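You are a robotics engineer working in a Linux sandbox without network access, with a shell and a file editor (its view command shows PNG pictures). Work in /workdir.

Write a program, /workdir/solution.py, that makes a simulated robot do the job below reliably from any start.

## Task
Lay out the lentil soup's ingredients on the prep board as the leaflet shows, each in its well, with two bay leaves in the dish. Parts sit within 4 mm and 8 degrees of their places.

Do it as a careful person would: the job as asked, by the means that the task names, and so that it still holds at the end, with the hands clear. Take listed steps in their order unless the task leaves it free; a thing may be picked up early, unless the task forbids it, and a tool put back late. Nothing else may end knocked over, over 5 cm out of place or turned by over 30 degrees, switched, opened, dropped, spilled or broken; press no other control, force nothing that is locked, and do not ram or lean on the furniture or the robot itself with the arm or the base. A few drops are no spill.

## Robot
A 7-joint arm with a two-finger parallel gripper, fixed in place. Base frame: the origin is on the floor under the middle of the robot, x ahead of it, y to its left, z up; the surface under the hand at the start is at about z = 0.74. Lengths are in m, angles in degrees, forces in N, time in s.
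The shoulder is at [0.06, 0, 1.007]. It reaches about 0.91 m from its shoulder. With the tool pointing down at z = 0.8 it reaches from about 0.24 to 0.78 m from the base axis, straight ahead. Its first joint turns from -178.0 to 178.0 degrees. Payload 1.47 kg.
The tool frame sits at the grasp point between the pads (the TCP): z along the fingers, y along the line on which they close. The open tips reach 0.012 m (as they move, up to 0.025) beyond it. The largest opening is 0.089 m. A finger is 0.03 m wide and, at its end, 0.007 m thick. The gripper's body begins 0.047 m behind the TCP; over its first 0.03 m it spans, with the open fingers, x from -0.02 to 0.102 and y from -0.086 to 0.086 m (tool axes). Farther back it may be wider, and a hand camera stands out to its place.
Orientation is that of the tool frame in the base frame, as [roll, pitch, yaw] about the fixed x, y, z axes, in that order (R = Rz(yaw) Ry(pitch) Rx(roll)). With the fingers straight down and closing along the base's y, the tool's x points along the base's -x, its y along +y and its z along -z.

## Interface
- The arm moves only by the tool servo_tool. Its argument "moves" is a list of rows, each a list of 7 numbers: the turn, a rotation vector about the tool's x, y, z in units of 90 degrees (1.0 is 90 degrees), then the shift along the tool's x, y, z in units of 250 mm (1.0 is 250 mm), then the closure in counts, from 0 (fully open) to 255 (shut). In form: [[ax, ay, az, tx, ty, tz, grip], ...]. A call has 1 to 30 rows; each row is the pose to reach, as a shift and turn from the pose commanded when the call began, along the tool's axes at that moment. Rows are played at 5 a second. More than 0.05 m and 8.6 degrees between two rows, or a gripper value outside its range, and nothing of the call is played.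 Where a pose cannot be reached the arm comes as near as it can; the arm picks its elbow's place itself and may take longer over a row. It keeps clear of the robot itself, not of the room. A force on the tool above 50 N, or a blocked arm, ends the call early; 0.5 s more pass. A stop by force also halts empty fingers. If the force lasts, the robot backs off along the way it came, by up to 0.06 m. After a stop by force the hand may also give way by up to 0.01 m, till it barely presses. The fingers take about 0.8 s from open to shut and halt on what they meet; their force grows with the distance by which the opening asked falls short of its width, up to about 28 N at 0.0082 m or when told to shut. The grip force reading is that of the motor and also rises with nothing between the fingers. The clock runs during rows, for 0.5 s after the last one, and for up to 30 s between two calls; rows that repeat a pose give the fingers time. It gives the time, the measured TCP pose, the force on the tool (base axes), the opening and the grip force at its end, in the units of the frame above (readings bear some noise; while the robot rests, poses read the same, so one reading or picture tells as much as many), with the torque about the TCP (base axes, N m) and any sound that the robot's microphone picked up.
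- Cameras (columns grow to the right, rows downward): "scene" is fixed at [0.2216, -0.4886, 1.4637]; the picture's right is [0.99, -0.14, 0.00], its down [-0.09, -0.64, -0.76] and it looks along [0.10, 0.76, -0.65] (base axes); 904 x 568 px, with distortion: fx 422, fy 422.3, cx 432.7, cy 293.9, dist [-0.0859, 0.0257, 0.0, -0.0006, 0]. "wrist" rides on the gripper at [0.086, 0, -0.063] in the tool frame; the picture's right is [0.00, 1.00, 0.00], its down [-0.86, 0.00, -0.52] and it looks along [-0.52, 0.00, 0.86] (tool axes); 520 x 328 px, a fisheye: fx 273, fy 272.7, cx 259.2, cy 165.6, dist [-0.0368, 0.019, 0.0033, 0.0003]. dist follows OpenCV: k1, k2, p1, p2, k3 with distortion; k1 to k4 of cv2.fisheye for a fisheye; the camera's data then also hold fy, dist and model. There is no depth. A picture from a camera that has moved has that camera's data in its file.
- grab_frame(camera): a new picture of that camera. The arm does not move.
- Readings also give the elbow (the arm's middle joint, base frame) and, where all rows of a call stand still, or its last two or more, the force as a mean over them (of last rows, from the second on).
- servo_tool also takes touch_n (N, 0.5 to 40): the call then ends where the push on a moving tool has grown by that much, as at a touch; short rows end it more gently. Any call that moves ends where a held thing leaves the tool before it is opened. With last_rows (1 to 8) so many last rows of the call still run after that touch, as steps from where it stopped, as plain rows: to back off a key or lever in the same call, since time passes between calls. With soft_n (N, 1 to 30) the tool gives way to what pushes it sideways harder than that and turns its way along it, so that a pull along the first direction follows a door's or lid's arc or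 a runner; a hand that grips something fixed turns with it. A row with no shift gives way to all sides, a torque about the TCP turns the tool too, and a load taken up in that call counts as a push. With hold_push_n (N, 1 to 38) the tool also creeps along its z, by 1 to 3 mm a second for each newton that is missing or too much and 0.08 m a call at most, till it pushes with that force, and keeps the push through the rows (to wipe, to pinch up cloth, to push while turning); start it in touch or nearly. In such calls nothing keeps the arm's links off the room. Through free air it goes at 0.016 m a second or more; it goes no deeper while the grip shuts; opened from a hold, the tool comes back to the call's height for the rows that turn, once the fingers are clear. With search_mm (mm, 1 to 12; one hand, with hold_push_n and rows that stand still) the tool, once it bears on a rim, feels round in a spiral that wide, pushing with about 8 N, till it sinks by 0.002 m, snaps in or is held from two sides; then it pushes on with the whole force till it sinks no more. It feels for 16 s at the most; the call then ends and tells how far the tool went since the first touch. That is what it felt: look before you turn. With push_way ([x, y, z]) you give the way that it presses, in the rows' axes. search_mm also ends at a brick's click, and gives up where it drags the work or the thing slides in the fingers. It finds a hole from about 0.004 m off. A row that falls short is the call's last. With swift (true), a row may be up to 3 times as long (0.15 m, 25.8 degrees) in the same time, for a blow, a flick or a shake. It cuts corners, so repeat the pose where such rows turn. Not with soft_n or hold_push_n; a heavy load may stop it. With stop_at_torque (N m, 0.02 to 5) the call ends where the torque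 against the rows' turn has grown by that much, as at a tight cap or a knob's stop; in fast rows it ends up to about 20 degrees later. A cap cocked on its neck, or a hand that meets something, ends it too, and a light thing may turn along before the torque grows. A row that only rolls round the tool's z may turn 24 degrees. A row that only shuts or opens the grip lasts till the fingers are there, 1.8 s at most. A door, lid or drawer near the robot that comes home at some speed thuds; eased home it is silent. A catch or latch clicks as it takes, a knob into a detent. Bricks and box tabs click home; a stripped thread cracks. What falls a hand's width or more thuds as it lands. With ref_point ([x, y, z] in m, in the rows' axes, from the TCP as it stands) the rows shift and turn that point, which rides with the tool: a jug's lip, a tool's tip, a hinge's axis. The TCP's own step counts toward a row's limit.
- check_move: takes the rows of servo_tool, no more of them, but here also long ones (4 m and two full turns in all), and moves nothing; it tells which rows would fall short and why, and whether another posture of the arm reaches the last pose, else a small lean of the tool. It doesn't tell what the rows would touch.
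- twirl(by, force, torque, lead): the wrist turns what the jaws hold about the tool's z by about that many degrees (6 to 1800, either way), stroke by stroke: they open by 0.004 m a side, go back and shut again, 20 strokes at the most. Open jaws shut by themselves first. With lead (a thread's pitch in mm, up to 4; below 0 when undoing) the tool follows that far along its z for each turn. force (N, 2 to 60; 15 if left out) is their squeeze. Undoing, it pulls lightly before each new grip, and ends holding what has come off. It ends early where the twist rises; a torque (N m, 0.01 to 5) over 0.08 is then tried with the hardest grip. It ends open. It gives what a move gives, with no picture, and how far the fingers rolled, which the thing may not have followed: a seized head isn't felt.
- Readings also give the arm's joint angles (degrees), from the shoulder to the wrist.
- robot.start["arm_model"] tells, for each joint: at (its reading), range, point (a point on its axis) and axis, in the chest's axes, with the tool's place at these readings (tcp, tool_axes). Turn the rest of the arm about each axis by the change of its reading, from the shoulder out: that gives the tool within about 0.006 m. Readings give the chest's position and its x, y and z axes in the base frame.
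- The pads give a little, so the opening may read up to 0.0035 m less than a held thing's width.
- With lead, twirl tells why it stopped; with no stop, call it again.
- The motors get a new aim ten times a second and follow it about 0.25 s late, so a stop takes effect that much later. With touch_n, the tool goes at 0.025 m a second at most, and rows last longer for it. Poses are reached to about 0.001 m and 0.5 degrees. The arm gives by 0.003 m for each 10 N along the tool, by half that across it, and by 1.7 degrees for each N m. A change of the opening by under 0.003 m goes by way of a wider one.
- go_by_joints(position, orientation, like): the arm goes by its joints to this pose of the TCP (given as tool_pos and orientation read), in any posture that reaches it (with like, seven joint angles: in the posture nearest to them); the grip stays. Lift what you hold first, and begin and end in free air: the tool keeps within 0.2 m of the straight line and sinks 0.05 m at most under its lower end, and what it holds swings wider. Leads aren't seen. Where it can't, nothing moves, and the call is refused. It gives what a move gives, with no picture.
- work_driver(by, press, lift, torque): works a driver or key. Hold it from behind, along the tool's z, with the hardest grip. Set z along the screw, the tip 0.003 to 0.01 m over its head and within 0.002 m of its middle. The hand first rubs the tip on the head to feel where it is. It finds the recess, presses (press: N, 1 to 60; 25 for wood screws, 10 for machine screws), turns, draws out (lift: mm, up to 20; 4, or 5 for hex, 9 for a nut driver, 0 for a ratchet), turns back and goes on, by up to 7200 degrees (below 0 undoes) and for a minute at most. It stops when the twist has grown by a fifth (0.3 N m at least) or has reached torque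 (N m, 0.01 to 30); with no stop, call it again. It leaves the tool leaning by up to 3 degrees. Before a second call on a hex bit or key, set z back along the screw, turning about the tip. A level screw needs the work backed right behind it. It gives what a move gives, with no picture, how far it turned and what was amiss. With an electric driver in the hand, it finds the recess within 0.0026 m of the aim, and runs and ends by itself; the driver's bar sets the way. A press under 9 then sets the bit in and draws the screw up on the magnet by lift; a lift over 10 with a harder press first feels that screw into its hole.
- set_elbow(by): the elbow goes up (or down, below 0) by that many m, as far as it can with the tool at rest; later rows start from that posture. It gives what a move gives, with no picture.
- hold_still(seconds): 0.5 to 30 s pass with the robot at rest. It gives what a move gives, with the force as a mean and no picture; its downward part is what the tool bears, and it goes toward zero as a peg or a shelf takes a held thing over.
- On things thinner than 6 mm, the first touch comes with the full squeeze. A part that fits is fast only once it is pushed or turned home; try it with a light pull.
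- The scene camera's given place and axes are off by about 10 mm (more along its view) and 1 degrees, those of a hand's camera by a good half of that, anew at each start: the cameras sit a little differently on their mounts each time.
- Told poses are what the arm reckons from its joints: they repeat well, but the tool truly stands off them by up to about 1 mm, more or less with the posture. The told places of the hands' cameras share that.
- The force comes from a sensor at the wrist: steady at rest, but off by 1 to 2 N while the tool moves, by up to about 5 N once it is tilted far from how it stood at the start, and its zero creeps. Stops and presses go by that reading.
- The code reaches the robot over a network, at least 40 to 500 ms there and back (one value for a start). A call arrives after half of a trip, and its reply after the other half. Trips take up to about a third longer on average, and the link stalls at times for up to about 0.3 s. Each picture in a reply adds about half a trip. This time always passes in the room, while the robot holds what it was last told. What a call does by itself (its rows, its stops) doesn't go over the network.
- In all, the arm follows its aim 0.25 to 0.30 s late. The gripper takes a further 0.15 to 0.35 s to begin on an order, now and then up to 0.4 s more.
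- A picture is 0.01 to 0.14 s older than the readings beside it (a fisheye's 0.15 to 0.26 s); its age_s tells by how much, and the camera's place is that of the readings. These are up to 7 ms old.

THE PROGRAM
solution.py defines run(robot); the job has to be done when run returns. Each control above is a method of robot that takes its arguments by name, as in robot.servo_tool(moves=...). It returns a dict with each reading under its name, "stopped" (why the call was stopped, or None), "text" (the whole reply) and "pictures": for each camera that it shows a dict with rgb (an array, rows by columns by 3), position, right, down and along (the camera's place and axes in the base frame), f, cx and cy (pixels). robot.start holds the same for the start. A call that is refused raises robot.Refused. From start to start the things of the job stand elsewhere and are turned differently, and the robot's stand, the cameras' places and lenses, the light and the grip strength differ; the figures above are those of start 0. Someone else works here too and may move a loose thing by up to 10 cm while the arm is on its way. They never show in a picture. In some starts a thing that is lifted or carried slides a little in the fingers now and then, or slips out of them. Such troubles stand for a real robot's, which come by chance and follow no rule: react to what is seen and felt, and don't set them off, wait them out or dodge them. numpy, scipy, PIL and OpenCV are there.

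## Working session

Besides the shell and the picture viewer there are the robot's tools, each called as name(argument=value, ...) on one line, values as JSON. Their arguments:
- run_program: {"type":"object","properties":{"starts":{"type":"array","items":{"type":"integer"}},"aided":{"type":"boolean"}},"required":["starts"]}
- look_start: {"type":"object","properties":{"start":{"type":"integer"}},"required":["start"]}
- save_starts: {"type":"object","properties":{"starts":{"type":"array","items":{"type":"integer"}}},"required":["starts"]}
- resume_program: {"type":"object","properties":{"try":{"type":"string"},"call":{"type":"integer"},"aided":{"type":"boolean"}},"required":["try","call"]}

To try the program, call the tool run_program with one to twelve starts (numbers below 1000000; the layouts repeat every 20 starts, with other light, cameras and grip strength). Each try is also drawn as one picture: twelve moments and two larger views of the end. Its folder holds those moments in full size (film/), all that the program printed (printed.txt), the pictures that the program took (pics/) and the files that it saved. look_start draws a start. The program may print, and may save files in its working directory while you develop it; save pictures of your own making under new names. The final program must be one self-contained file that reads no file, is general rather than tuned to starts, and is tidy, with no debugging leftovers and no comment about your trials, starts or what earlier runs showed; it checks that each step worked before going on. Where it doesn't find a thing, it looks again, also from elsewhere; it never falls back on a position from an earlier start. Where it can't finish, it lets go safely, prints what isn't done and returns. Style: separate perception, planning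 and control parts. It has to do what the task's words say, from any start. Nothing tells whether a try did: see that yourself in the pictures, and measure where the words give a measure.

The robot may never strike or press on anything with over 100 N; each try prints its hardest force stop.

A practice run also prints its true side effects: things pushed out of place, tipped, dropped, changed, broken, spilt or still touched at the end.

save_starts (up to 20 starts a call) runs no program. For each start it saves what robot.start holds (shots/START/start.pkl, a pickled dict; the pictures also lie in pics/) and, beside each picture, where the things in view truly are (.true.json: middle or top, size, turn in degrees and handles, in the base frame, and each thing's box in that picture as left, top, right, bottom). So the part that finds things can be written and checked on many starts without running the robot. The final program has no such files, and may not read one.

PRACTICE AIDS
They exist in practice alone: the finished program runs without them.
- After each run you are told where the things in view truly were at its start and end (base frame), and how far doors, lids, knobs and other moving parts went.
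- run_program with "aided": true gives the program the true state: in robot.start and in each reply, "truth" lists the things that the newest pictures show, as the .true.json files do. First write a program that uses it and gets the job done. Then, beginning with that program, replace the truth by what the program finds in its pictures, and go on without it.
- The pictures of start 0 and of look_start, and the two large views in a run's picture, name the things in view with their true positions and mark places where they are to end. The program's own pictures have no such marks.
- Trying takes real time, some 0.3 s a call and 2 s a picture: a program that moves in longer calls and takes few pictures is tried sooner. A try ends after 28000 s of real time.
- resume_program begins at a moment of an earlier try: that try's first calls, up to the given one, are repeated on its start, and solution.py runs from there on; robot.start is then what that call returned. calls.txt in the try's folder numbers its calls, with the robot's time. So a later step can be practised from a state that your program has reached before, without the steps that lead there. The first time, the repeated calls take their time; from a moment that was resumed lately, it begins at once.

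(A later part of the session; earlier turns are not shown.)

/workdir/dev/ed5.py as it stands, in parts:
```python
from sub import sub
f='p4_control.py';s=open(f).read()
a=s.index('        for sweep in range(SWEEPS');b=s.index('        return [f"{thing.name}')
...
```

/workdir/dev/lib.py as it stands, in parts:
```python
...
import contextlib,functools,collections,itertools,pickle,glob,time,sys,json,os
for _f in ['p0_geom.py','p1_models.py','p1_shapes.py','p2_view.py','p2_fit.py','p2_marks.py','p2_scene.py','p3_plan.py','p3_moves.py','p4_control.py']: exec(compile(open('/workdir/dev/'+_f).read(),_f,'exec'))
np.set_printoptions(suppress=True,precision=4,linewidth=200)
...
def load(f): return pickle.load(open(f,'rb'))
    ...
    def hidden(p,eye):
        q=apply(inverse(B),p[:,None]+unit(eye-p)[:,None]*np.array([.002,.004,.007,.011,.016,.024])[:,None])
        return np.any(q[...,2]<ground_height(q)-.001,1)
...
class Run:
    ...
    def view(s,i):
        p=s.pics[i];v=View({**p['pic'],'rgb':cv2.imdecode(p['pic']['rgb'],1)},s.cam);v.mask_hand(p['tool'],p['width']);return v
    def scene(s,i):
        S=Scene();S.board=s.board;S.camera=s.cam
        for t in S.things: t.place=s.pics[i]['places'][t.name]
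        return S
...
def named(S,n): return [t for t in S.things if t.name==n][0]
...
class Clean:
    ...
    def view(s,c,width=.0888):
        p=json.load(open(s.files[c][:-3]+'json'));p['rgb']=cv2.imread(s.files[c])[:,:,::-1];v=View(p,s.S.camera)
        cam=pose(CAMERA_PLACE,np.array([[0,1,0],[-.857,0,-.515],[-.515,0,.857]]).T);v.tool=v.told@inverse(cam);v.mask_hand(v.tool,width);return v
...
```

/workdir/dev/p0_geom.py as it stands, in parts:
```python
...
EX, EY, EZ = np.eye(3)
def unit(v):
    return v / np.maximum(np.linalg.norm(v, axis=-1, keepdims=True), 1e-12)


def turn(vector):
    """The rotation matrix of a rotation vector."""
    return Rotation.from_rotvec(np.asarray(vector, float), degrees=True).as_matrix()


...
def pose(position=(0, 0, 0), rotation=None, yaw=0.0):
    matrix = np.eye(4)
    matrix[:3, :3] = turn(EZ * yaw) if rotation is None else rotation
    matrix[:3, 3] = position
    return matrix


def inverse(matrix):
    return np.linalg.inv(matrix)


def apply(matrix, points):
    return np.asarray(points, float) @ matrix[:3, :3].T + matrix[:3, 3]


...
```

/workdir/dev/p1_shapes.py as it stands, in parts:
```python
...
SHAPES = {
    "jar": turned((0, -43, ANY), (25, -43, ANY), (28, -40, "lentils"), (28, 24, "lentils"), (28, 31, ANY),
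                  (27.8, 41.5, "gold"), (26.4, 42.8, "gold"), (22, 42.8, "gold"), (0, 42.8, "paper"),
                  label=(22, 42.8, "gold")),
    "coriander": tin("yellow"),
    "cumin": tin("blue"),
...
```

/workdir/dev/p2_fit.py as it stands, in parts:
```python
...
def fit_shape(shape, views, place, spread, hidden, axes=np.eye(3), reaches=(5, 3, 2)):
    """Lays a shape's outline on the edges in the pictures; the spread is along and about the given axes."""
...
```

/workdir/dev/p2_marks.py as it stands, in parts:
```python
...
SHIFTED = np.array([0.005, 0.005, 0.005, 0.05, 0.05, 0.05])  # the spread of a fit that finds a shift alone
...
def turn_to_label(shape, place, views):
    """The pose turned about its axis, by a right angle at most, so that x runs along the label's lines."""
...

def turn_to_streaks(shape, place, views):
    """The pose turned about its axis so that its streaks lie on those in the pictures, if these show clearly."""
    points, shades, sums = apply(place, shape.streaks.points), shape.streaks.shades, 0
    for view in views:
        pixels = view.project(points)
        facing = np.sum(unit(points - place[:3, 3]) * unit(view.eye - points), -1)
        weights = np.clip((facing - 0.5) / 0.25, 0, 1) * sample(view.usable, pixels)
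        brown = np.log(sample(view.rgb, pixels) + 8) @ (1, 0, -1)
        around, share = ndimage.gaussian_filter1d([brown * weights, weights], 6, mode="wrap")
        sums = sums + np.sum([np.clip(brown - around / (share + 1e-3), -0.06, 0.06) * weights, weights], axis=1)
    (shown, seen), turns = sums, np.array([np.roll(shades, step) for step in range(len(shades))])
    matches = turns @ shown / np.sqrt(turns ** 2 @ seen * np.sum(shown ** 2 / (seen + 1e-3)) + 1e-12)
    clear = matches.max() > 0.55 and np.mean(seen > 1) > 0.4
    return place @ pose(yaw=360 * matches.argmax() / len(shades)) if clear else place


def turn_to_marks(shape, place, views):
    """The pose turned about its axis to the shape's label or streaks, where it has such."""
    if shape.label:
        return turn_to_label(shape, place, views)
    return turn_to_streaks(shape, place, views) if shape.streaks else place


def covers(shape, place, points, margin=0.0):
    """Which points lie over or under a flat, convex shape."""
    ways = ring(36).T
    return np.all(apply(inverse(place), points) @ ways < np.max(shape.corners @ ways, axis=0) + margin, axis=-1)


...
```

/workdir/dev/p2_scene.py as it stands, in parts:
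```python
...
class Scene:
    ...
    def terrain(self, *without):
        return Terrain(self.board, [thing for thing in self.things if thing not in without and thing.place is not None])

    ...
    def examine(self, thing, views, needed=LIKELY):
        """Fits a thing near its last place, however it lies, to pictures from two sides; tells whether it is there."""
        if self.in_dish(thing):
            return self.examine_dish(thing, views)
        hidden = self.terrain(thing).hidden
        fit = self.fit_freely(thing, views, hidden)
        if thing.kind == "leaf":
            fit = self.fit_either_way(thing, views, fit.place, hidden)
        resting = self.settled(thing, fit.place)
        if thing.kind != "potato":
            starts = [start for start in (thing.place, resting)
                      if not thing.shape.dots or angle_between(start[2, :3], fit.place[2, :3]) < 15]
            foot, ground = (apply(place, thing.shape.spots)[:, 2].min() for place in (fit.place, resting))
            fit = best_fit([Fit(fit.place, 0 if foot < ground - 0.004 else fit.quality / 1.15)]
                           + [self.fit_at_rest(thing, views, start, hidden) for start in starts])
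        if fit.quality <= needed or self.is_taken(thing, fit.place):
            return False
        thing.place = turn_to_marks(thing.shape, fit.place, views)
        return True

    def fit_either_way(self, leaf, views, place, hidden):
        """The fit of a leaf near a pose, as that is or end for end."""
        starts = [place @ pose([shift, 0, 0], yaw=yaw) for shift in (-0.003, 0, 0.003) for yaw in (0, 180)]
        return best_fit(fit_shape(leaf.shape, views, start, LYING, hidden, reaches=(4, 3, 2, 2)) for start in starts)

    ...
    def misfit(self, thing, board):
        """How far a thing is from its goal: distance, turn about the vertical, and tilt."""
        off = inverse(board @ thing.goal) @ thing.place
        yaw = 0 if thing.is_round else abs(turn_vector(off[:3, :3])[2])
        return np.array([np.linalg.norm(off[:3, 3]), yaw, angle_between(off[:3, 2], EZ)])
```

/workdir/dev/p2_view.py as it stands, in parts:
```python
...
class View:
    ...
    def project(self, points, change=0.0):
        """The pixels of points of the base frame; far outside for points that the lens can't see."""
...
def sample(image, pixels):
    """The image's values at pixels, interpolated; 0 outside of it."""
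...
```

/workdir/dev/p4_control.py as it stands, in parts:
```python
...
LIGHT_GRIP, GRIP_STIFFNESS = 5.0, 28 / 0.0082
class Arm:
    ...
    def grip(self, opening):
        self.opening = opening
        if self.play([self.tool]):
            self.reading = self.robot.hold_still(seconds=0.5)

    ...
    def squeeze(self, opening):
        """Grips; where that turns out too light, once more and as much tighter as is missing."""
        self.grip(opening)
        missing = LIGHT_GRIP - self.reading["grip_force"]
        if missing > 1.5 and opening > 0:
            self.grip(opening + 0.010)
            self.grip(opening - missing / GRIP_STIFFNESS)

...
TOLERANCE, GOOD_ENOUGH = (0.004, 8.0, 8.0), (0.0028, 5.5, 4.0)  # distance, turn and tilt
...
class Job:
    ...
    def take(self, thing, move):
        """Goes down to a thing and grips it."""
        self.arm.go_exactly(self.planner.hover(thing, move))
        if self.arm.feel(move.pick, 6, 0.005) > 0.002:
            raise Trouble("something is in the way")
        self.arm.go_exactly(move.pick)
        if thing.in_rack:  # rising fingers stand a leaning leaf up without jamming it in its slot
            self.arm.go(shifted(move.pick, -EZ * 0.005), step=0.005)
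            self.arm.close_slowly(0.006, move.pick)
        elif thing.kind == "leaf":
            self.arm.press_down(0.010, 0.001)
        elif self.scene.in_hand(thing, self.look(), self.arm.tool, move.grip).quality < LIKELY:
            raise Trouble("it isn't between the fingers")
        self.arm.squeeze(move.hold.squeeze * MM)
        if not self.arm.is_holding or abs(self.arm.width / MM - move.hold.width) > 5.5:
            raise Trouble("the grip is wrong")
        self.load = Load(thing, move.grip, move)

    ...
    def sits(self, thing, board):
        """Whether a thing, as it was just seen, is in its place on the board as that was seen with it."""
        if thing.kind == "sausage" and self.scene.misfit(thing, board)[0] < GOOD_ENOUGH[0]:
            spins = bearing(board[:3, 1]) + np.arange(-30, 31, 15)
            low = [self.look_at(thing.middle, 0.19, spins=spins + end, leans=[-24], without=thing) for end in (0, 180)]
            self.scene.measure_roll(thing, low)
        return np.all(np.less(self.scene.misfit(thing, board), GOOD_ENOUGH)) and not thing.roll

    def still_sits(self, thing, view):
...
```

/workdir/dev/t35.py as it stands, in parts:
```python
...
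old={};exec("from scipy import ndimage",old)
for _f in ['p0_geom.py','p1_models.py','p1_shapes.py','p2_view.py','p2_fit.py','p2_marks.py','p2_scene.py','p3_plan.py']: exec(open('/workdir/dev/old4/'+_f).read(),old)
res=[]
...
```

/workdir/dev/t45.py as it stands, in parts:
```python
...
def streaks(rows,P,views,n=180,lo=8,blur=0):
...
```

View /workdir/v/onions.png

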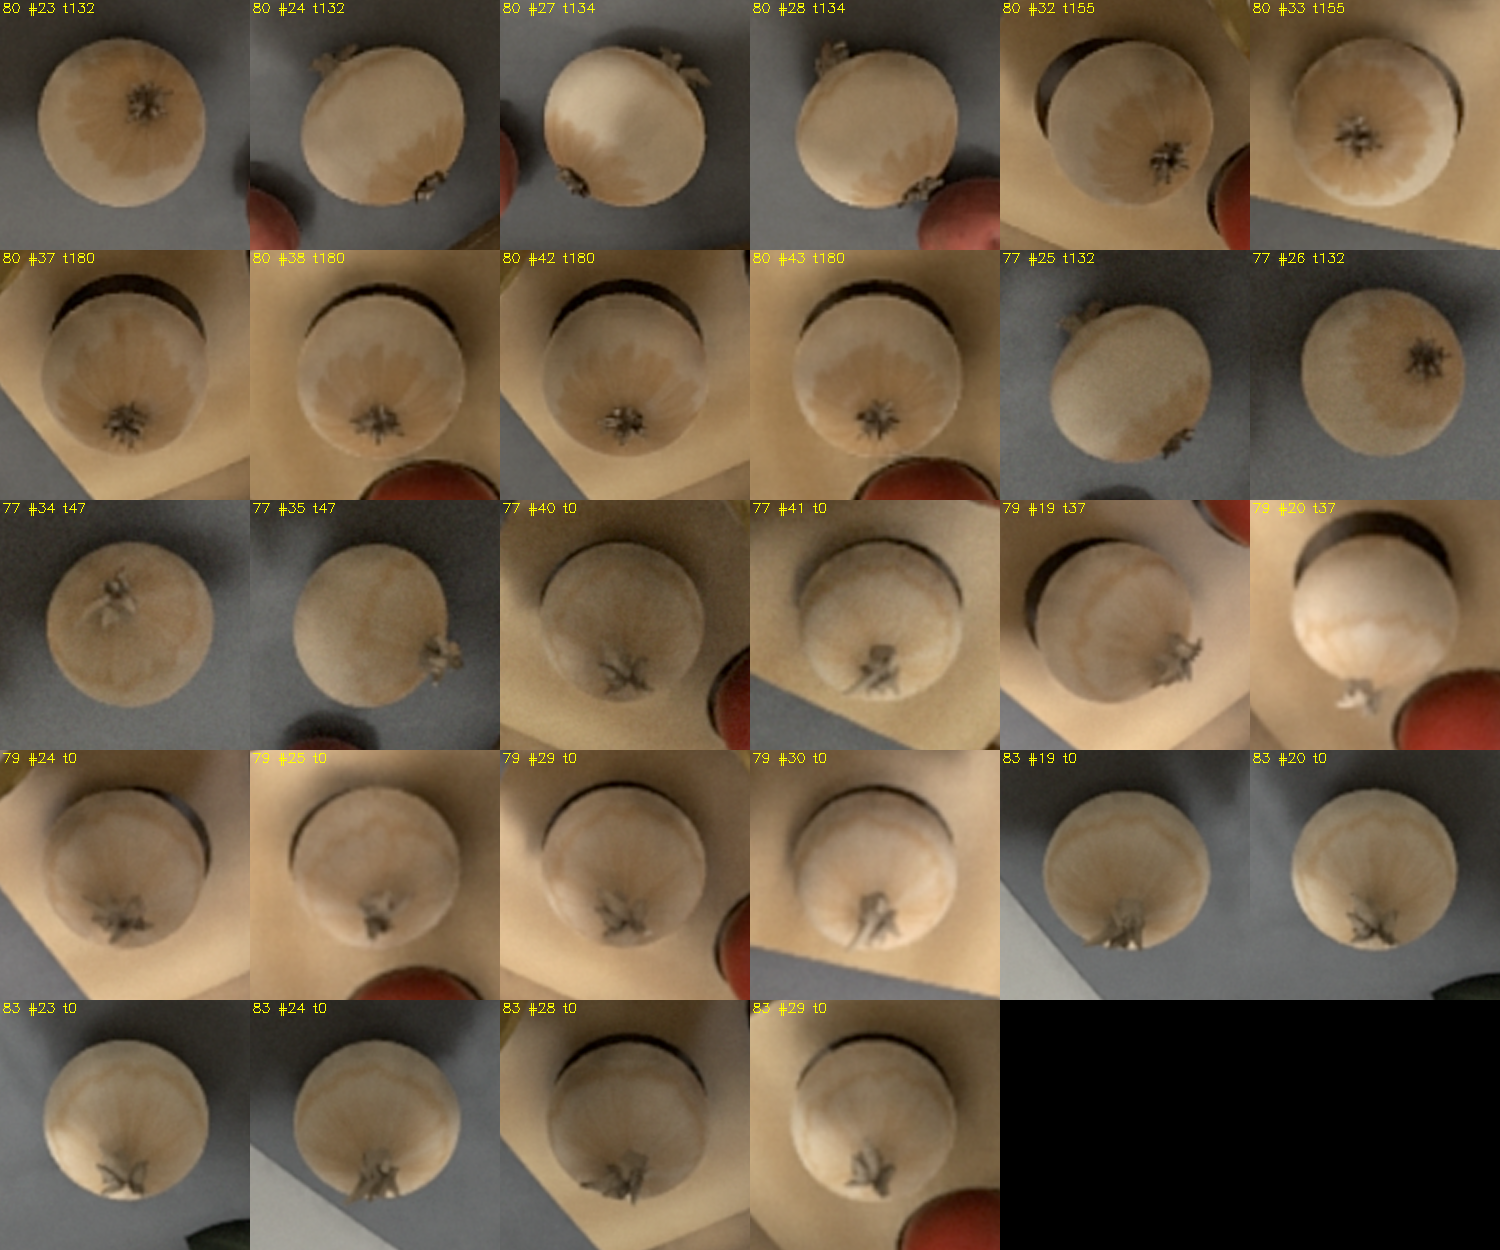

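```bash
cd /workdir/dev; cat > t49.py <<'EOF'
from lib import *
import re
sh=SHAPES['onion'];G=sh.grid
print(np.round(G[:,0,2]*1000,0)); 
rows=[]
for d in sorted(glob.glob('/workdir/runs/030*')+glob.glob('/workdir/runs/026*')+glob.glob('/workdir/runs/024*')):
    n=os.path.basename(d)
    if not os.path.exists(d+'/log.pkl'): continue
    ex=re.findall(r'examine #(\d+) onion \[.*?\] (NO )?\((\S+) (\S+) (\S+) y(\S+) t(\d+)\) TRUE\((\S+) (\S+) (\S+) y(\S+) t(\d+)',open(d+'/log.txt').read())
    r=Run(n)
    for i,no,*g in ex:
        i=int(i);g=np.array(g,float);S=r.scene(i);t=named(S,'onion')
        if t.place is None or np.linalg.norm(apply(inverse(S.board),t.middle)[:2]*1000-g[5:7])>30: continue
        vs=[r.view(i-1),r.view(i)]
        ok=S.examine(t,vs)
        if not ok: print(n,i,'no');continue
        rows.append((n,i,t.place,g[9],t.tilt))
        pts=apply(t.place,G);su=0
        for v in vs:
            px=v.project(pts);f=np.sum(unit(pts-t.middle)*unit(v.eye-pts),-1)
            w=np.clip((f-0.35)/0.25,0,1)*sample(v.usable,px)*~S.terrain(t).hidden(pts,v.eye);b=np.log(sample(v.rgb,px)+8)@(1,0,-1)
            su=su+np.array([(b*w).sum(1),w.sum(1)])
        pr=su[0]/(su[1]+1e-6);m=np.average(pr,weights=su[1])
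        print(n[-2:],'%3d true %3d est %3d'%(i,g[9],t.tilt),' '.join('%3d'%(100*(p-m)) if w>3 else '  .' for p,w in list(zip(pr,su[1]))[::-1]),flush=True)
pickle.dump(rows,open('onion_rows.pkl','wb'))
EOF
python3 t49.py
```

```text
[-22. -22. -22. -22. -21. -20. -19. -17. -15. -14. -12.  -9.  -7.  -5.  -2.   0.   3.   5.   8.  10.  13.  15.  17.  19.  20.  21.  22.  23.  23.  23.  22.]
52  44 true   0 est   0  -5  -1   2   2   2   1  -1  -3  -4  -1   4   4   0   1   1   .   .   .   .   .   .   .   .   .   .   .   .   .   .   .   .
53  38 true   0 est   0  -1  -2   3   6   5   4   1  -2  -4  -4   0  -4 -10 -12 -14   .   .   .   .   .   .   .   .   .   .   .   .   .   .   .   .
53  88 true   0 est   0   0   0   1   4   4   3   0  -2  -4  -3   0  -3  -8 -10 -12   .   .   .   .   .   .   .   .   .   .   .   .   .   .   .   .
54  48 true   0 est   0 -10  -2   2   4   4   2   0  -4  -3  -1   5   4   1   2   1   .   .   .   .   .   .   .   .   .   .   .   .   .   .   .   .
55  43 true   0 est   0   1  -1   1   3   3   1   0  -2  -4  -2   1  -2  -7  -9 -13   .   .   .   .   .   .   .   .   .   .   .   .   .   .   .   .
55  48 true   0 est   0   0   0   2   1   0   0  -1  -3  -4  -3   1   1   1   2   3   .   .   .   .   .   .   .   .   .   .   .   .   .   .   .   .
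56  40 true   0 est   0  -9   0   0   3   3   2   0  -3  -4  -1   5   5   1   2   2   .   .   .   .   .   .   .   .   .   .   .   .   .   .   .   .
57  44 true   0 est   0  -7   1   3   3   1   0  -1  -4  -5  -1   5   4   2   2   0   .   .   .   .   .   .   .   .   .   .   .   .   .   .   .   .
58  44 true   0 est   0  -6  -4   2   4   3   1   0  -3  -3   0   5   3   0   0  -2   .   .   .   .   .   .   .   .   .   .   .   .   .   .   .   .
59  39 true  59 est  65  -5   1   0   0   0   2   1  -2  -4  -4   2   0  -7  -7  -7  -5  -3  -2   0   3   9  16  27  34  28   .   .   .   .   .   .
59  45 true   3 est   0 -13  -1   2   4   3   1   0  -1   2   2   0   1   2   7   5   .   .   .   .   .   .   .   .   .   .   .   .   .   .   .   .
60  44 true   0 est   0  -2  -1   1   2   1   0  -1  -2  -1   0   2   0   0   1   1   .   .   .   .   .   .   .   .   .   .   .   .   .   .   .   .
61  44 true   0 est   0   3   0   0   1   0   0  -2  -5  -5  -2   4   3   0   0   0   .   .   .   .   .   .   .   .   .   .   .   .   .   .   .   .
69  42 true   0 est   0  -2  -1   2   4   5   3   1  -1  -4  -3   0  -2  -9 -10 -13   .   .   .   .   .   .   .   .   .   .   .   .   .   .   .   .
69  46 true   3 est   0   0  -1   2   3   2   1   0  -3  -4  -1   2  -1  -5  -6  -6   .   .   .   .   .   .   .   .   .   .   .   .   .   .   .   .
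69  51 true   0 est   0   7  -2   0   1   1  -1  -3  -5  -2  -1  -1  -1   0   1   2   .   .   .   .   .   .   .   .   .   .   .   .   .   .   .   .
70  58 true   0 est   0   0  -1   1   3   4   3   0  -3  -4  -2   1  -1  -6  -7  -9   .   .   .   .   .   .   .   .   .   .   .   .   .   .   .   .
70  62 true   0 est   0  -2  -1   1   2   1   1   0  -2   0   1   0  -2   0   1   2  -3   .   .   .   .   .   .   .   .   .   .   .   .   .   .   .
70  67 true   0 est   0  -2  -2   0   2   2   1  -1  -3   1   2   0  -1   0   2   1   .   .   .   .   .   .   .   .   .   .   .   .   .   .   .   .
026_start71 36 no
72  28 true   0 est   0   1  -1   2   4   3   2   0  -2  -4  -3   0  -3  -9 -10 -12   .   .   .   .   .   .   .   .   .   .   .   .   .   .   .   .
72  32 true   0 est   0   5   0   1   3   3   1   0  -3  -5  -3   0  -3  -9 -11 -12   .   .   .   .   .   .   .   .   .   .   .   .   .   .   .   .
72  37 true   0 est   0  -6  -1   1   3   3   1  -1  -3  -4  -1   5   4   2   1   1   0   .   .   .   .   .   .   .   .   .   .   .   .   .   .   .
77  24 true 132 est  84  18  14   7   3   1   0  -1  -3  -4  -6  -8  -5  -2  -1   0   0   0  -1  -1  -2  -3  -4  -5   .   .   .   .   .   .   .   .
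77  26 true 132 est  45  19  12   7  10   9   8   6  -2 -14 -16 -15 -14 -15 -15 -17 -15 -10   0  -4 -11 -11   .   .   .   .   .   .   .   .   .   .
77  35 true  47 est  52  11  -2   0   6   7   5   2  -1  -2  -1  -3  -8 -12 -12 -13 -12 -13 -13 -13   .   .   .   .   .   .   .   .   .   .   .   .
77  41 true   0 est   0   0   0   1   2   2   0  -2  -5  -6  -3   3   4   1   3   2   .   .   .   .   .   .   .   .   .   .   .   .   .   .   .   .
78  36 true   0 est   0  -1  -3   4   3   2   0  -1  -4  -5  -2   3   2   0   1   0   .   .   .   .   .   .   .   .   .   .   .   .   .   .   .   .
79  20 true  37 est  26   4   5   6   3   2   0  -4  -6  -5  -4  -3  -5  -6  -4  -2   0   2   5   8  12   .   .   .   .   .   .   .   .   .   .   .
79  25 true   0 est   0  -3  -2   1   4   3   0  -1  -3  -2  -1   2   1   0   0   0   .   .   .   .   .   .   .   .   .   .   .   .   .   .   .   .
79  30 true   0 est   0   0  -2   2   3   1   0  -1  -4  -5  -2   3   2   0   2   1   .   .   .   .   .   .   .   .   .   .   .   .   .   .   .   .
80  24 true 132 est  47  -6  14   7  15  15  12   9   2 -11 -17 -17 -18 -19 -19 -17 -16 -16  -8  -2 -13 -17   .   .   .   .   .   .   .   .   .   .
80  28 true 134 est  35  17  15  14  11   8   5  -1  -8 -10 -10  -9  -9  -8  -7  -6   1   4   0   0  -1   .   .   .   .   .   .   .   .   .   .   .
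80  33 true 155 est  23  -3   1   6   6   7   6   5   0 -10 -14 -15 -13 -11 -11 -11 -14   .   .   .   .   .   .   .   .   .   .   .   .   .   .   .
80  38 true 180 est   0  -1   3   5   3   6   6   4   0  -9 -13 -11 -10  -9  -8  -9   .   .   .   .   .   .   .   .   .   .   .   .   .   .   .   .
80  43 true 180 est   0   7  -2   7   3   6   6   3  -1 -12 -15 -13 -10  -8  -7  -9   .   .   .   .   .   .   .   .   .   .   .   .   .   .   .   .
82  20 true   0 est   0  -2  -5   1   4   2   1   0  -3  -3  -1   4   3   0   1   0   .   .   .   .   .   .   .   .   .   .   .   .   .   .   .   .
82  25 true   0 est   0   1  -1   0   2   1   0  -2  -4  -4  -2   2   2   0   2   2   .   .   .   .   .   .   .   .   .   .   .   .   .   .   .   .
83  20 true   0 est   0  -1   0   2   5   5   3   0  -2  -5  -4   0  -2  -9 -11 -12   .   .   .   .   .   .   .   .   .   .   .   .   .   .   .   .
83  24 true   0 est   0   0   0   2   5   4   3   0  -2  -4  -3   0  -3  -9 -10 -11 -15   .   .   .   .   .   .   .   .   .   .   .   .   .   .   .
83  29 true   0 est   0  -5   0   2   2   1   0  -1  -4  -5  -2   5   5   1   3   3   0   .   .   .   .   .   .   .   .   .   .   .   .   .   .   .
```

```bash
cd /workdir/dev; mkdir -p old6; cp p*.py old6/; python3 - <<'EOF'
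s=open('p2_marks.py').read()
old=s[s.index('def turn_to_streaks'):s.index('def turn_to_marks')]
new='''def brownness(shape, place, view):
    """How brown a picture shows the rings that cross a shape's streaks, and how squarely it sees them."""
    points = apply(place, shape.streaks.points)
    pixels = view.project(points)
    facing = np.sum(unit(points - place[:3, 3]) * unit(view.eye - points), -1)
    weights = np.clip((facing - 0.5) / 0.25, 0, 1) * sample(view.usable, pixels)
    return np.log(sample(view.rgb, pixels) + 8) @ (1, 0, -1), weights


def shows_cap(shape, place, views):
    """Whether the brown cap of a streaked shape's lower end shows where this pose has its upper end."""
    browns, weights = np.array([brownness(shape, place, view) for view in views]).swapaxes(0, 1)
    step, seen = browns[:, -4:].mean(1) - browns[:, :2].mean(1), weights.min(1)
    return step.ravel() @ seen.ravel() / (seen.sum() + 5)


def turn_to_streaks(shape, place, views):
    """The pose turned about its axis so that its streaks lie on those in the pictures, if these show clearly."""
    shades, sums = shape.streaks.shades, 0
    for view in views:
        brown, weights = brownness(shape, place, view)
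        around, share = ndimage.gaussian_filter1d([brown * weights, weights], 6, mode="wrap")
        sums = sums + np.sum([np.clip(brown - around / (share + 1e-3), -0.06, 0.06) * weights, weights], axis=1)
    (shown, seen), turns = sums, np.array([np.roll(shades, step) for step in range(len(shades))])
    matches = turns @ shown / np.sqrt(turns ** 2 @ seen * np.sum(shown ** 2 / (seen + 1e-3)) + 1e-12)
    clear = matches.max() > 0.55 and np.mean(seen > 1) > 0.4
    return place @ pose(yaw=360 * matches.argmax() / len(shades)) if clear else place


'''
open('p2_marks.py','w').write(s.replace(old,new))
EOF
cat > t50.py <<'EOF'
from lib import *
sh=SHAPES['onion'];last=None
for n,i,P,tt,et in load('onion_rows.pkl'):
    if n!=last: r=Run(n);last=n
    vs=[r.view(i-1),r.view(i)]
    print(n[-2:],i,int(tt),int(et),'%.3f'%shows_cap(sh,P,vs),'%.3f'%shows_cap(sh,P@pose(rotation=turn(EX*180)),vs),[round(float(brownness(sh,P,v)[1].min(0).sum())) for v in vs])
EOF
python3 t50.py
```

```text
52 44 0 0 0.074 0.000 [64, 66]
53 38 0 0 0.104 0.000 [63, 63]
53 88 0 0 0.096 0.000 [63, 63]
54 48 0 0 0.073 0.000 [63, 66]
55 43 0 0 0.088 0.000 [64, 64]
55 48 0 0 0.075 0.000 [64, 66]
56 40 0 0 0.074 0.000 [64, 66]
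57 44 0 0 0.067 0.000 [63, 66]
58 44 0 0 0.072 0.000 [63, 66]
59 39 59 65 0.076 0.000 [0, 61]
59 45 3 0 0.001 0.000 [64, 66]
60 44 0 0 0.025 0.000 [64, 66]
61 44 0 0 0.071 0.000 [63, 66]
69 42 0 0 0.096 0.000 [63, 63]
69 46 3 0 0.079 0.000 [63, 63]
69 51 0 0 0.027 0.000 [63, 66]
70 58 0 0 0.092 0.000 [63, 63]
70 62 0 0 -0.007 0.000 [63, 65]
70 67 0 0 -0.007 0.000 [63, 65]
72 28 0 0 0.100 0.000 [63, 63]
72 32 0 0 0.094 0.000 [63, 63]
72 37 0 0 0.079 0.000 [63, 66]
77 24 132 84 0.047 0.000 [0, 56]
77 26 132 45 0.215 0.000 [26, 64]
77 35 47 52 0.064 0.000 [63, 49]
77 41 0 0 0.086 0.000 [64, 66]
78 36 0 0 0.075 0.000 [64, 66]
79 20 37 26 0.031 0.000 [61, 53]
79 25 0 0 0.051 0.000 [64, 67]
79 30 0 0 0.078 0.000 [64, 67]
80 24 132 47 0.234 0.000 [62, 24]
80 28 134 35 0.131 0.000 [56, 37]
80 33 155 23 0.199 0.000 [63, 58]
80 38 180 0 0.159 0.000 [64, 66]
80 43 180 0 0.202 0.000 [64, 66]
82 20 0 0 0.059 0.000 [64, 67]
82 25 0 0 0.070 0.000 [64, 67]
83 20 0 0 0.110 0.000 [63, 63]
83 24 0 0 0.099 0.000 [63, 63]
83 29 0 0 0.058 0.000 [63, 66]
```

```bash
cd /workdir/dev; python3 - <<'EOF'
s=open('p2_marks.py').read()
old=s[s.index('def brownness'):s.index('def turn_to_streaks')]
new='''def brownness(points, place, view):
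    """How brown a picture shows these points of a ball-like shape, and how squarely it sees them."""
    points = apply(place, points)
    pixels = view.project(points)
    facing = np.sum(unit(points - place[:3, 3]) * unit(view.eye - points), -1)
    weights = np.clip((facing - 0.5) / 0.25, 0, 1) * sample(view.usable, pixels)
    return np.log(sample(view.rgb, pixels) + 8) @ (1, 0, -1), weights


def shows_cap(shape, place, views):
    """Whether the brown cap of a streaked shape's lower end shows where this pose has its upper end."""
    browns, weights = np.array([brownness(shape.grid[-11:-3], place, view) for view in views]).swapaxes(0, 1)
    step, seen = browns[:, -4:].mean(1) - browns[:, :2].mean(1), weights.min(1)
    return step.ravel() @ seen.ravel() / (seen.sum() + 1)


'''
s=s.replace(old,new).replace("brownness(shape, place, view)\n        around","brownness(shape.streaks.points, place, view)\n        around")
open('p2_marks.py','w').write(s)
EOF
sed -i 's/,\[round(float(brownness.*$/)/' t50.py; python3 t50.py | sort -k5 -n | tail -16
```

```text
55 43 0 0 0.057 0.000
72 32 0 0 0.066 0.000
77 35 47 52 0.066 0.000
77 24 132 84 0.067 0.000
53 88 0 0 0.072 0.000
72 28 0 0 0.073 0.000
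69 42 0 0 0.075 0.000
83 24 0 0 0.077 0.000
83 20 0 0 0.081 0.000
53 38 0 0 0.084 0.000
80 28 134 35 0.135 0.000
80 38 180 0 0.176 0.000
77 26 132 45 0.210 0.000
80 43 180 0 0.210 0.000
80 33 155 23 0.234 0.000
80 24 132 47 0.259 0.000
```

```bash
cd /workdir/dev; python3 - <<'EOF'
s=open('p2_marks.py').read()
old=s[s.index('def shows_cap'):s.index('def covers')]
new='''def streak_turn(shape, place, views):
    """The turn about its axis that lays a shape's streaks on those in the pictures; None unless these show clearly."""
    shades, sums = shape.streaks.shades, 0
    for view in views:
        brown, weights = brownness(shape.streaks.points, place, view)
        around, share = ndimage.gaussian_filter1d([brown * weights, weights], 6, mode="wrap")
        sums = sums + np.sum([np.clip(brown - around / (share + 1e-3), -0.06, 0.06) * weights, weights], axis=1)
    (shown, seen), turns = sums, np.array([np.roll(shades, step) for step in range(len(shades))])
    matches = turns @ shown / np.sqrt(turns ** 2 @ seen * np.sum(shown ** 2 / (seen + 1e-3)) + 1e-12)
    return 360 * matches.argmax() / len(shades) if matches.max() > 0.55 and np.mean(seen > 1) > 0.4 else None


def is_upside_down(shape, place, views):
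    """Whether, in place of its streaks, the pictures show the brown cap of the shape's other end."""
    browns, weights = np.array([brownness(shape.grid[-11:-3], place, view) for view in views]).swapaxes(0, 1)
    step, seen = browns[:, -4:].mean(1) - browns[:, :2].mean(1), weights.min(1)
    return np.sum(step * seen) > 0.115 * (seen.sum() + 1) and streak_turn(shape, place, views) is None


def turn_to_marks(shape, place, views):
    """The pose turned about its axis to the shape's label or streaks, where it has such."""
    if shape.label:
        return turn_to_label(shape, place, views)
    return place @ pose(yaw=streak_turn(shape, place, views) or 0) if shape.streaks else place


'''
open('p2_marks.py','w').write(s.replace(old,new))
s=open('p2_scene.py').read()
old='''            fit = self.fit_either_way(thing, views, fit.place, hidden)
        resting'''
new='''            fit = self.fit_either_way(thing, views, fit.place, hidden)
        if thing.kind == "onion" and is_upside_down(thing.shape, fit.place, views):
            fit = fit_shape(thing.shape, views, fit.place @ pose(rotation=turn(EX * 180)), SHIFTED, hidden)
        resting'''
assert old in s
open('p2_scene.py','w').write(s.replace(old,new))
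s=open('p4_control.py').read()
old='''        self.grip(opening)
        missing = LIGHT_GRIP - self.reading["grip_force"]
'''
new='''        self.grip(opening)
        self.reading = self.robot.hold_still(seconds=0.5)
        missing = LIGHT_GRIP - self.reading["grip_force"]
'''
assert old in s
s=s.replace(old,new)
s=s.replace('"""Grips; where that turns out too light, once more and as much tighter as is missing."""','"""Grips; where that settles at too light a force, once more and as much tighter as is missing."""')
s=s.replace("move.hold.width) > 5.5:","move.hold.width) > 6.5:")
old='''        return np.all(np.less(self.scene.misfit(thing, board), GOOD_ENOUGH)) and not thing.roll
'''
new='''        limits = TOLERANCE if thing.kind == "tomato" else GOOD_ENOUGH  # its well is snug, and each grip may bruise it
        return np.all(np.less(self.scene.misfit(thing, board), limits)) and not thing.roll
'''
assert old in s
s=s.replace(old,new)
open('p4_control.py','w').write(s)
EOF
awk 'length>120' p*.py; python3 t35.py '030*' onion 2>&1 | tail -20; grep -n "grab_frame" ../runs/030_start80/calls.txt | sed -n '20,45p' | tr '\n' ' '; grep -n "grab_frame" ../runs/030_start77/calls.txt | sed -n '20,30p' | tr '\n' ' '
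```

```text
77 24 onion old NO  [-243.2    2.2    1.5    0.    84. ] new True (-243.2 2.2 1.5 y-4 t84) true [-244.     5.8   -3.3 -179.   132. ]
77 26 onion old  [-243.6    4.4    0.8   27.    45. ] new True (-240.8 2.1 3.8 y27 t135) true [-244.     5.8   -3.3 -179.   132. ]
79 20 onion old  [-132.4   -1.2   10.4   56.    27. ] new True (-132.4 -1.2 10.4 y56 t27) true [-129.6   -3.2   10.6    3.    37. ]
80 24 onion old  [-249.7   -9.3    1.3 -151.    48. ] new True (-246.0 -8.9 4.1 y-151 t132) true [-249.4  -11.1   -3.5 -133.   132. ]
80 28 onion old  [-252.2  -20.2    0.8 -116.    35. ] new True (-251.6 -23.3 4.8 y-116 t145) true [-252.2  -21.    -2.5 -141.   134. ]
80 33 onion old  [-132.4    4.6   12.2  126.    23. ] new True (-130.8 6.0 17.2 y126 t157) true [-132.7    3.9    9.3  -38.   155. ]
80 38 onion old  [-136.4   -0.8   12.2  110.     0. ] new True (-136.4 -0.5 18.1 y117 t178) true [-136.9   -1.8    9.3  -54.   180. ]
80 43 onion old  [-135.5   -0.    11.9   -4.     0. ] new True (-135.4 0.2 17.8 y-4 t180) true [-135.5   -0.3    9.3 -163.   180. ]
18 [ 0.06  1.3  45.83  0.    1.85  4.56  2.25] [0.   0.8  2.5  0.   1.21 0.33 2.25]
60:60 184.1 s grab_frame 71:71 209.5 s grab_frame 73:73 215.8 s grab_frame 75:75 223.9 s grab_frame 77:77 229.0 s grab_frame 79:79 233.8 s grab_frame 81:81 238.9 s grab_frame 83:83 244.5 s grab_frame 87:87 251.8 s grab_frame 98:98 270.4 s grab_frame 100:100 275.4 s grab_frame 102:102 280.6 s grab_frame 107:107 289.6 s grab_frame 111:111 299.5 s grab_frame 119:119 315.8 s grab_frame 121:121 320.6 s grab_frame 123:123 325.6 s grab_frame 128:128 334.5 s grab_frame 132:132 341.5 s grab_frame 141:141 356.9 s grab_frame 143:143 362.0 s grab_frame 145:145 367.7 s grab_frame 148:148 373.5 s grab_frame 154:154 386.0 s grab_frame 162:162 400.3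 s grab_frame 164:164 405.4 s grab_frame 64:64 172.1 s grab_frame 75:75 196.4 s grab_frame 77:77 200.2 s grab_frame 79:79 206.2 s grab_frame 81:81 210.6 s grab_frame 83:83 214.4 s grab_frame 85:85 218.2 s grab_frame 87:87 221.7 s grab_frame 89:89 225.5 s grab_frame 91:91 230.5 s grab_frame 93:93 232.9 s grab_frame 
```

```bash
cd /workdir/dev; sed -e "s/^    DROPS.update.*$//" x9.py > x10.py; python3 build.py dev_tail.py x10.py; cat build.py
```

```text
2148 lines
import sys
parts=['p0_geom.py','p1_models.py','p1_shapes.py','p2_view.py','p2_fit.py','p2_marks.py','p2_scene.py','p3_plan.py','p3_moves.py','p4_control.py']
s=''.join(open('/workdir/dev/'+p).read() for p in parts+sys.argv[1:])
open('/workdir/solution.py','w').write(s); print(len(s.splitlines()),'lines')
```

resume_program(try="030_start80", call=163, aided=true)

```text
start 80: the program ran to its end; ended at 871 s after 181 calls; force stops 0; side effects: none; picture: runs/036_start80/film.png
truly, at the start (base frame, m): prep board middle [0.528, 0.222, 0.762], turned -45.0 degrees; sausage link middle [0.199, 0.452, 0.766], turned 41.0 degrees; squash quarter middle [0.415, 0.491, 0.772], turned -37.0 degrees; baby potato middle [0.219, 0.374, 0.772], turned 25.0 degrees; baby potato middle [0.293, 0.334, 0.772], turned 60.0 degrees; pearl onion middle [0.323, 0.568, 0.778], turned -25.0 degrees; salad tomato middle [0.323, 0.434, 0.774], turned -45.0 degrees; lentil jar middle [0.786, 0.119, 0.795], turned -45.0 degrees; oregano tin middle [0.829, -0.036, 0.771], turned -45.0 degrees; cumin tin middle [0.712, 0.059, 0.771], turned -45.0 degrees; coriander tin middle [0.853, 0.059, 0.771], turned -45.0 degrees; herb dish middle [0.643, -0.034, 0.766], turned -45.0 degrees; fresh bay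 leaf middle [0.708, -0.121, 0.787], turned -50.0 degrees; fresh bay leaf middle [0.736, -0.15, 0.787], turned -50.0 degrees
truly, at the end (base frame, m): prep board middle [0.528, 0.222, 0.762], turned -45.0 degrees; sausage link middle [0.199, 0.452, 0.766], turned 41.0 degrees; squash quarter middle [0.415, 0.491, 0.772], turned -37.0 degrees; baby potato middle [0.219, 0.374, 0.772], turned 25.0 degrees; baby potato middle [0.293, 0.334, 0.772], turned 60.0 degrees; pearl onion middle [0.433, 0.317, 0.786], turned -44.0 degrees; salad tomato middle [0.485, 0.266, 0.782], turned -44.0 degrees; lentil jar middle [0.491, 0.376, 0.803], turned -45.0 degrees; oregano tin middle [0.829, -0.036, 0.771], turned -45.0 degrees; cumin tin middle [0.712, 0.059, 0.771], turned -45.0 degrees; coriander tin middle [0.853, 0.059, 0.771], turned -45.0 degrees; herb dish middle [0.643, -0.034, 0.766], turned -45.0 degrees; fresh bay leaf middle [0.708, -0.121, 0.787], turned -52.0 degrees; fresh bay leaf middle [0.736, -0.15, 0.787], turned -51.0 degrees; slate board middle [0.528, 0.222, 0.759], turned -45.0 degrees; recipe leaflet middle [0.76, 0.435, 0.873], turned -45.0 degrees
```

resume_program(try="030_start80", call=80, aided=true)

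```text
start 80: the program ran to its end; ended at 600 s after 142 calls; force stops 0; side effects: none; picture: runs/037_start80/film.png
truly, at the start (base frame, m): prep board middle [0.528, 0.222, 0.762], turned -45.0 degrees; sausage link middle [0.199, 0.452, 0.766], turned 41.0 degrees; squash quarter middle [0.415, 0.491, 0.772], turned -37.0 degrees; baby potato middle [0.219, 0.374, 0.772], turned 25.0 degrees; baby potato middle [0.293, 0.334, 0.772], turned 60.0 degrees; pearl onion middle [0.323, 0.568, 0.778], turned -25.0 degrees; salad tomato middle [0.323, 0.434, 0.774], turned -45.0 degrees; lentil jar middle [0.786, 0.119, 0.795], turned -45.0 degrees; oregano tin middle [0.829, -0.036, 0.771], turned -45.0 degrees; cumin tin middle [0.712, 0.059, 0.771], turned -45.0 degrees; coriander tin middle [0.853, 0.059, 0.771], turned -45.0 degrees; herb dish middle [0.643, -0.034, 0.766], turned -45.0 degrees; fresh bay leaf middle [0.708, -0.121, 0.787], turned -50.0 degrees; fresh bay leaf middle [0.736, -0.15, 0.787], turned -50.0 degrees
truly, at the end (base frame, m): prep board middle [0.528, 0.222, 0.762], turned -45.0 degrees; sausage link middle [0.199, 0.452, 0.766], turned 41.0 degrees; squash quarter middle [0.415, 0.491, 0.772], turned -37.0 degrees; baby potato middle [0.219, 0.374, 0.772], turned 25.0 degrees; baby potato middle [0.293, 0.334, 0.772], turned 60.0 degrees; pearl onion middle [0.433, 0.318, 0.786], turned -46.0 degrees; salad tomato middle [0.485, 0.266, 0.782], turned -44.0 degrees; lentil jar middle [0.491, 0.376, 0.803], turned -45.0 degrees; oregano tin middle [0.829, -0.036, 0.771], turned -45.0 degrees; cumin tin middle [0.712, 0.059, 0.771], turned -45.0 degrees; coriander tin middle [0.853, 0.059, 0.771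], turned -45.0 degrees; herb dish middle [0.643, -0.034, 0.766], turned -45.0 degrees; fresh bay leaf middle [0.708, -0.121, 0.787], turned -51.0 degrees; fresh bay leaf middle [0.736, -0.15, 0.787], turned -50.0 degrees; slate board middle [0.528, 0.222, 0.759], turned -45.0 degrees; recipe leaflet middle [0.76, 0.435, 0.873], turned -45.0 degrees
```

```bash
cd /workdir/runs; sed -n '/== onion/,$p' 036_start80/log.txt | grep -vE "END|feel|follow" | cut -c1-175; echo;  sed -n '/== onion/,$p' 037_start80/log.txt | grep -vE "END|feel|follow" | cut -c1-175; grep "END.*onion" 03[67]_start80/log.txt
```

```text
 588.4 == onion
 599.0     examine #27 onion [0.81, 0.78] (-135.1 0.3 18.2 y-16 t179) TRUE(-134.9 -0.4 9.1 y-163 t180)
 599.0     sits False [  8.7   0.2 178.6]
 599.0     plan lean 56/33 roll -7/-110 tip 24.3 spare 0.438 target (-135.0 0.0 12.8 y-119 t90) open 50/70
 607.4     plan lean 56/33 roll -7/-110 tip 23.7 spare 0.435 target (-135.0 0.0 12.7 y-119 t90) open 49/69
 611.2     plan lean 56/33 roll -7/-109 tip 23.4 spare 0.436 target (-135.0 0.0 12.7 y-119 t90) open 49/69
 618.0     inhand #30 q0.86 [ 0.2  0.2 -0.2] [-0.  0. -0.] (-135.4 -0.2 18.5 y-16 t179) TRUE(-134.9 -0.4 9.1 y-163 t180)
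 620.6     grip 45.5 -> 48.3 8.0 N
 630.4     inhand #31 q0.35 [ 0.5 -0.2 -0.3] [ 0.  0. -0.] (-135.6 0.6 39.9 y-119 t90) TRUE(-140.6 2.5 35.1 y62 t91)
 630.4     local board (0.6 -0.5 0.2 y-0 t0)
 638.6     grip 58.1 -> 58.4 0.0 N
 646.9     SWING from [-59.2, 52.7, 111.5, 111.1, -48.1, 93.1, 41.3]
 652.0     swung [20.5, -6.6, 1.4, 115.0, 0.5, 71.5, 2.3]
 659.9     examine #33 onion [0.59] (-138.0 -4.0 12.9 y2 t83) TRUE(-139.2 -3.2 8.1 y55 t86)
 659.9     sits False [ 6.1 33.1 83.2]
 659.9     plan lean 24/19 roll -157/-111 tip 19.7 spare 0.209 target (-135.0 0.0 10.8 y12 t40) open 50/70
 672.9     plan lean 24/19 roll -157/-110 tip 19.4 spare 0.209 target (-135.0 0.0 10.8 y19 t40) open 49/70
 677.9     inhand #35 q0.58 [ 0.7  0.1 -0.6] [ 0.  0. -0.] (-138.1 -4.7 14.3 y10 t83) TRUE(-139.2 -3.2 8.1 y55 t86)
 680.1     grip 45.7 -> 46.0 0.5 N
 683.1     grip 55.7 -> 56.1 0.2 N
 685.3     grip 44.3 -> 46.0 4.1 N
 690.2     inhand #36 q0.39 [ 1.1  0.5 -0.8] [0. 0. 0.] (-134.2 -0.9 37.7 y19 t40) TRUE(-137.7 -0.3 33.1 y50 t53)
 690.2     local board (0.3 -0.5 0.0 y-0 t0)
 700.0     grip 55.6 -> 55.2 0.0 N
 712.8     examine #38 onion [0.64] (-132.4 1.8 11.7 y37 t45) TRUE(-134.2 -1.1 7.1 y35 t47)
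 712.8     sits False [ 3.8 33.6 45.4]
 712.8     plan lean 24/21 roll 125/69 tip 19.7 spare 0.510 target (-135.0 0.0 9.5 y-20 t0) open 50/70
 718.2     plan lean 24/3 roll 128/53 tip 18.5 spare 0.488 target (-135.0 0.0 10.9 y-47 t20) open 50/70
 722.6     plan lean 16/11 roll 129/53 tip 18.2 spare 0.462 target (-135.0 0.0 10.9 y-58 t20) open 49/69
 726.8     plan lean 16/11 roll 129/53 tip 17.7 spare 0.462 target (-135.0 0.0 10.9 y-55 t20) open 49/70
 734.1     inhand #42 q0.77 [0.2 0.3 0.3] [0. 0. 0.] (-131.6 0.8 9.3 y22 t45) TRUE(-134.2 -1.1 7.1 y35 t47)
 736.9     grip 45.7 -> 49.1 7.8 N
 744.5     inhand #43 q0.83 [ 0.2 -0.1  1.5] [-0.  0.  0.] (-135.1 0.3 35.3 y-55 t20) TRUE(-136.3 1.1 35.1 y-40 t23)
 753.3     grip 58.7 -> 58.8 0.1 N
 764.3     examine #45 onion [0.79] (-138.3 -0.5 10.6 y-47 t33) TRUE(-139.9 -1.1 10.1 y-44 t30)
 764.3     sits False [ 3.5 41.3 33.1]
 764.3     plan lean 16/24 roll -52/-22 tip 16.3 spare 0.462 target (-260.0 20.0 1.5 y3 t0) open 49/69
 771.0     plan lean 16/25 roll -52/-22 tip 16.2 spare 0.462 target (-260.0 20.0 1.5 y3 t0) open 49/69
 775.7     plan lean 16/25 roll -52/-22 tip 16.1 spare 0.462 target (-260.0 20.0 1.5 y3 t0) open 49/69
 788.0     inhand #48 q0.69 [-0.3  0.1 -0.2] [ 0. -0.  0.] (-138.3 -1.0 10.8 y-46 t33) TRUE(-139.9 -1.1 10.1 y-44 t30)
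 790.1     grip 44.9 -> 48.1 6.5 N
 799.6     inhand #49 q0.78 [-0.1  0.9  1. ] [-0. -0.  0.] (-259.1 20.3 27.1 y2 t0) TRUE(-258.0 19.3 27.2 y3 t3)
 809.4     grip 58.1 -> 58.0 0.0 N
 820.4     examine #51 onion [0.91, 0.94, 0.95] (-259.3 19.3 1.5 y5 t0) TRUE(-258.7 18.5 1.2 y4 t0)
 820.4     sits False [1.261e+02 4.500e+00 1.000e-01]
 820.4     plan lean 8/8 roll 50/59 tip 15.1 spare 0.425 target (-135.0 0.0 9.5 y-0 t0) open 50/70
 826.0     plan lean 8/8 roll 48/59 tip 15.1 spare 0.427 target (-135.0 0.0 9.5 y-0 t0) open 50/70
 831.7     inhand #53 q0.83 [-0.1 -0.1  0.2] [-0. -0. -0.] (-259.0 19.4 1.0 y3 t0) TRUE(-258.7 18.5 1.2 y4 t0)
 833.9     grip 46.2 -> 49.1 6.2 N
 844.1     inhand #54 q0.66 [-0.3  0.3  1.1] [-0.  0. -0.] (-134.1 -0.2 34.7 y0 t0) TRUE(-134.2 -1.0 35.1 y1 t1)
 852.8     grip 59.1 -> 59.2 0.0 N
 863.6     examine #56 onion [0.87, 0.87, 0.86] (-134.7 -0.0 8.7 y2 t0) TRUE(-134.2 -1.1 9.1 y1 t0)
 863.6     sits True [0.9 2.  0.1]
 863.6   done

 384.8 == onion
 384.8     plan lean 8/8 roll -44/-31 tip 15.1 spare 0.392 target (-135.0 -0.0 9.5 y0 t0) open 50/70
 391.4     plan lean 8/8 roll -44/-31 tip 15.1 spare 0.391 target (-135.0 -0.0 9.5 y0 t0) open 50/70
 398.8     inhand #21 q0.39 [-0.   0.1  1.1] [-0. -0.  0.] (-248.1 -9.0 -0.5 y0 t0) TRUE(-248.8 -11.1 -3.9 y-133 t132)
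 400.9     grip 46.2 -> 47.3 0.8 N
 403.7     grip 56.2 -> 56.1 0.0 N
 405.1     grip 45.0 -> 47.3 3.5 N
 412.8     inhand #22 q0.47 [ 0.9 -0.3 -0.7] [-0. -0. -0.] (-134.6 1.1 36.3 y0 t0) TRUE(-136.3 -0.3 31.0 y-133 t132)
 424.4     grip 57.3 -> 57.1 0.1 N
 434.8     examine #24 onion [0.67] (-133.9 -0.0 11.1 y110 t136) TRUE(-137.0 -1.1 4.0 y-134 t132)
 434.8     sits False [  1.9  41.2 135.7]
 434.8     plan lean 24/44 roll 128/21 tip 23.2 spare 0.436 target (-260.0 20.0 3.4 y7 t70) open 49/69
 441.9     plan lean 24/44 roll 128/21 tip 23.2 spare 0.436 target (-260.0 20.0 3.4 y7 t70) open 49/69
 445.8     plan lean 24/44 roll 128/21 tip 23.1 spare 0.436 target (-260.0 20.0 3.4 y6 t70) open 49/69
 452.6     residual (np.float64(0.0008375571460600937), np.float64(0.3665464701711846))
 456.1     inhand #27 q0.53 [-0.4  0.3 -1. ] [-0.  0.  0.] (-133.4 0.1 11.5 y108 t136) TRUE(-137.0 -1.1 4.0 y-134 t132)
 458.8     grip 45.5 -> 48.3 7.6 N
 468.5     inhand #28 q0.63 [-1.9 -0.9  2. ] [ 0.  0. -0.] (-259.5 19.8 26.6 y6 t70) TRUE(-260.8 22.1 27.1 y-132 t66)
 477.4     grip 58.3 -> 58.8 0.1 N
 489.3     examine #30 onion [0.85] (-263.0 11.2 0.9 y-122 t53) TRUE(-263.6 13.6 -0.9 y-120 t49)
 489.3     sits False [128.8 100.   52.9]
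 489.3     plan lean 33/20 roll -3/69 tip 18.2 spare 0.065 target (-135.0 -0.0 9.5 y-50 t0) open 50/70
 495.9     plan lean 32/25 roll -27/69 tip 19.7 spare 0.074 target (-135.0 -0.0 9.5 y-20 t0) open 50/70
 498.9     plan lean 32/25 roll -25/69 tip 19.7 spare 0.077 target (-135.0 -0.0 9.5 y-20 t0) open 50/70
 504.2     residual (np.float64(0.0008768551805344678), np.float64(0.12396906634763992))
 507.7     inhand #33 q0.79 [0.4 0.1 0.3] [0. 0. 0.] (-263.3 10.2 0.2 y-115 t53) TRUE(-263.6 13.6 -0.9 y-120 t49)
 509.9     grip 46.2 -> 49.1 7.1 N
 520.5     inhand #34 q0.79 [-0.2  0.2  0.6] [0. 0. 0.] (-134.8 0.8 35.1 y-20 t0) TRUE(-134.9 -0.3 36.0 y-26 t8)
 520.5     local board (0.6 -0.4 0.1 y0 t0)
 529.3     grip 59.1 -> 59.2 0.1 N
 537.4     SWING from [-55.4, -21.8, 67.5, 114.4, 20.7, 75.0, -14.4]
 540.8     swung [-8.1, -7.5, 28.6, 115.0, 3.5, 71.7, -0.2]
 548.7     examine #36 onion [0.78, 0.79, 0.77] (-137.4 3.5 9.1 y-28 t0) TRUE(-137.8 2.5 9.0 y-29 t0)
 548.7     sits False [ 4.3 28.   0.1]
 548.7     plan lean 8/8 roll -40/-11 tip 15.5 spare 0.385 target (-135.0 -0.0 9.5 y0 t0) open 50/70
 555.2     plan lean 8/8 roll -40/-11 tip 15.4 spare 0.384 target (-135.0 -0.0 9.5 y0 t0) open 50/70
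 562.5     inhand #38 q0.64 [ 0.4 -0.2 -0.5] [ 0. -0.  0.] (-137.5 3.3 10.2 y-28 t1) TRUE(-137.8 2.5 9.0 y-29 t0)
 564.5     grip 46.2 -> 48.7 5.7 N
 570.0     inhand #39 q0.73 [-0.2 -0.1  0.7] [-0.  0. -0.] (-135.0 0.5 34.5 y-0 t0) TRUE(-134.9 -0.3 35.0 y-1 t1)
 580.3     grip 58.7 -> 59.2 0.2 N
 590.8     examine #41 onion [0.81, 0.81, 0.81] (-135.4 0.4 9.1 y0 t0) TRUE(-134.9 -0.4 9.0 y-1 t0)
 590.8     sits True [0.7 0.  0.2]
 590.8   done
036_start80/log.txt: 870.2 END pearl onion [-134.2   -1.1   13.6] 1 0
037_start80/log.txt: 598.9 END pearl onion [-134.9   -0.4   13.5] -1 0
```

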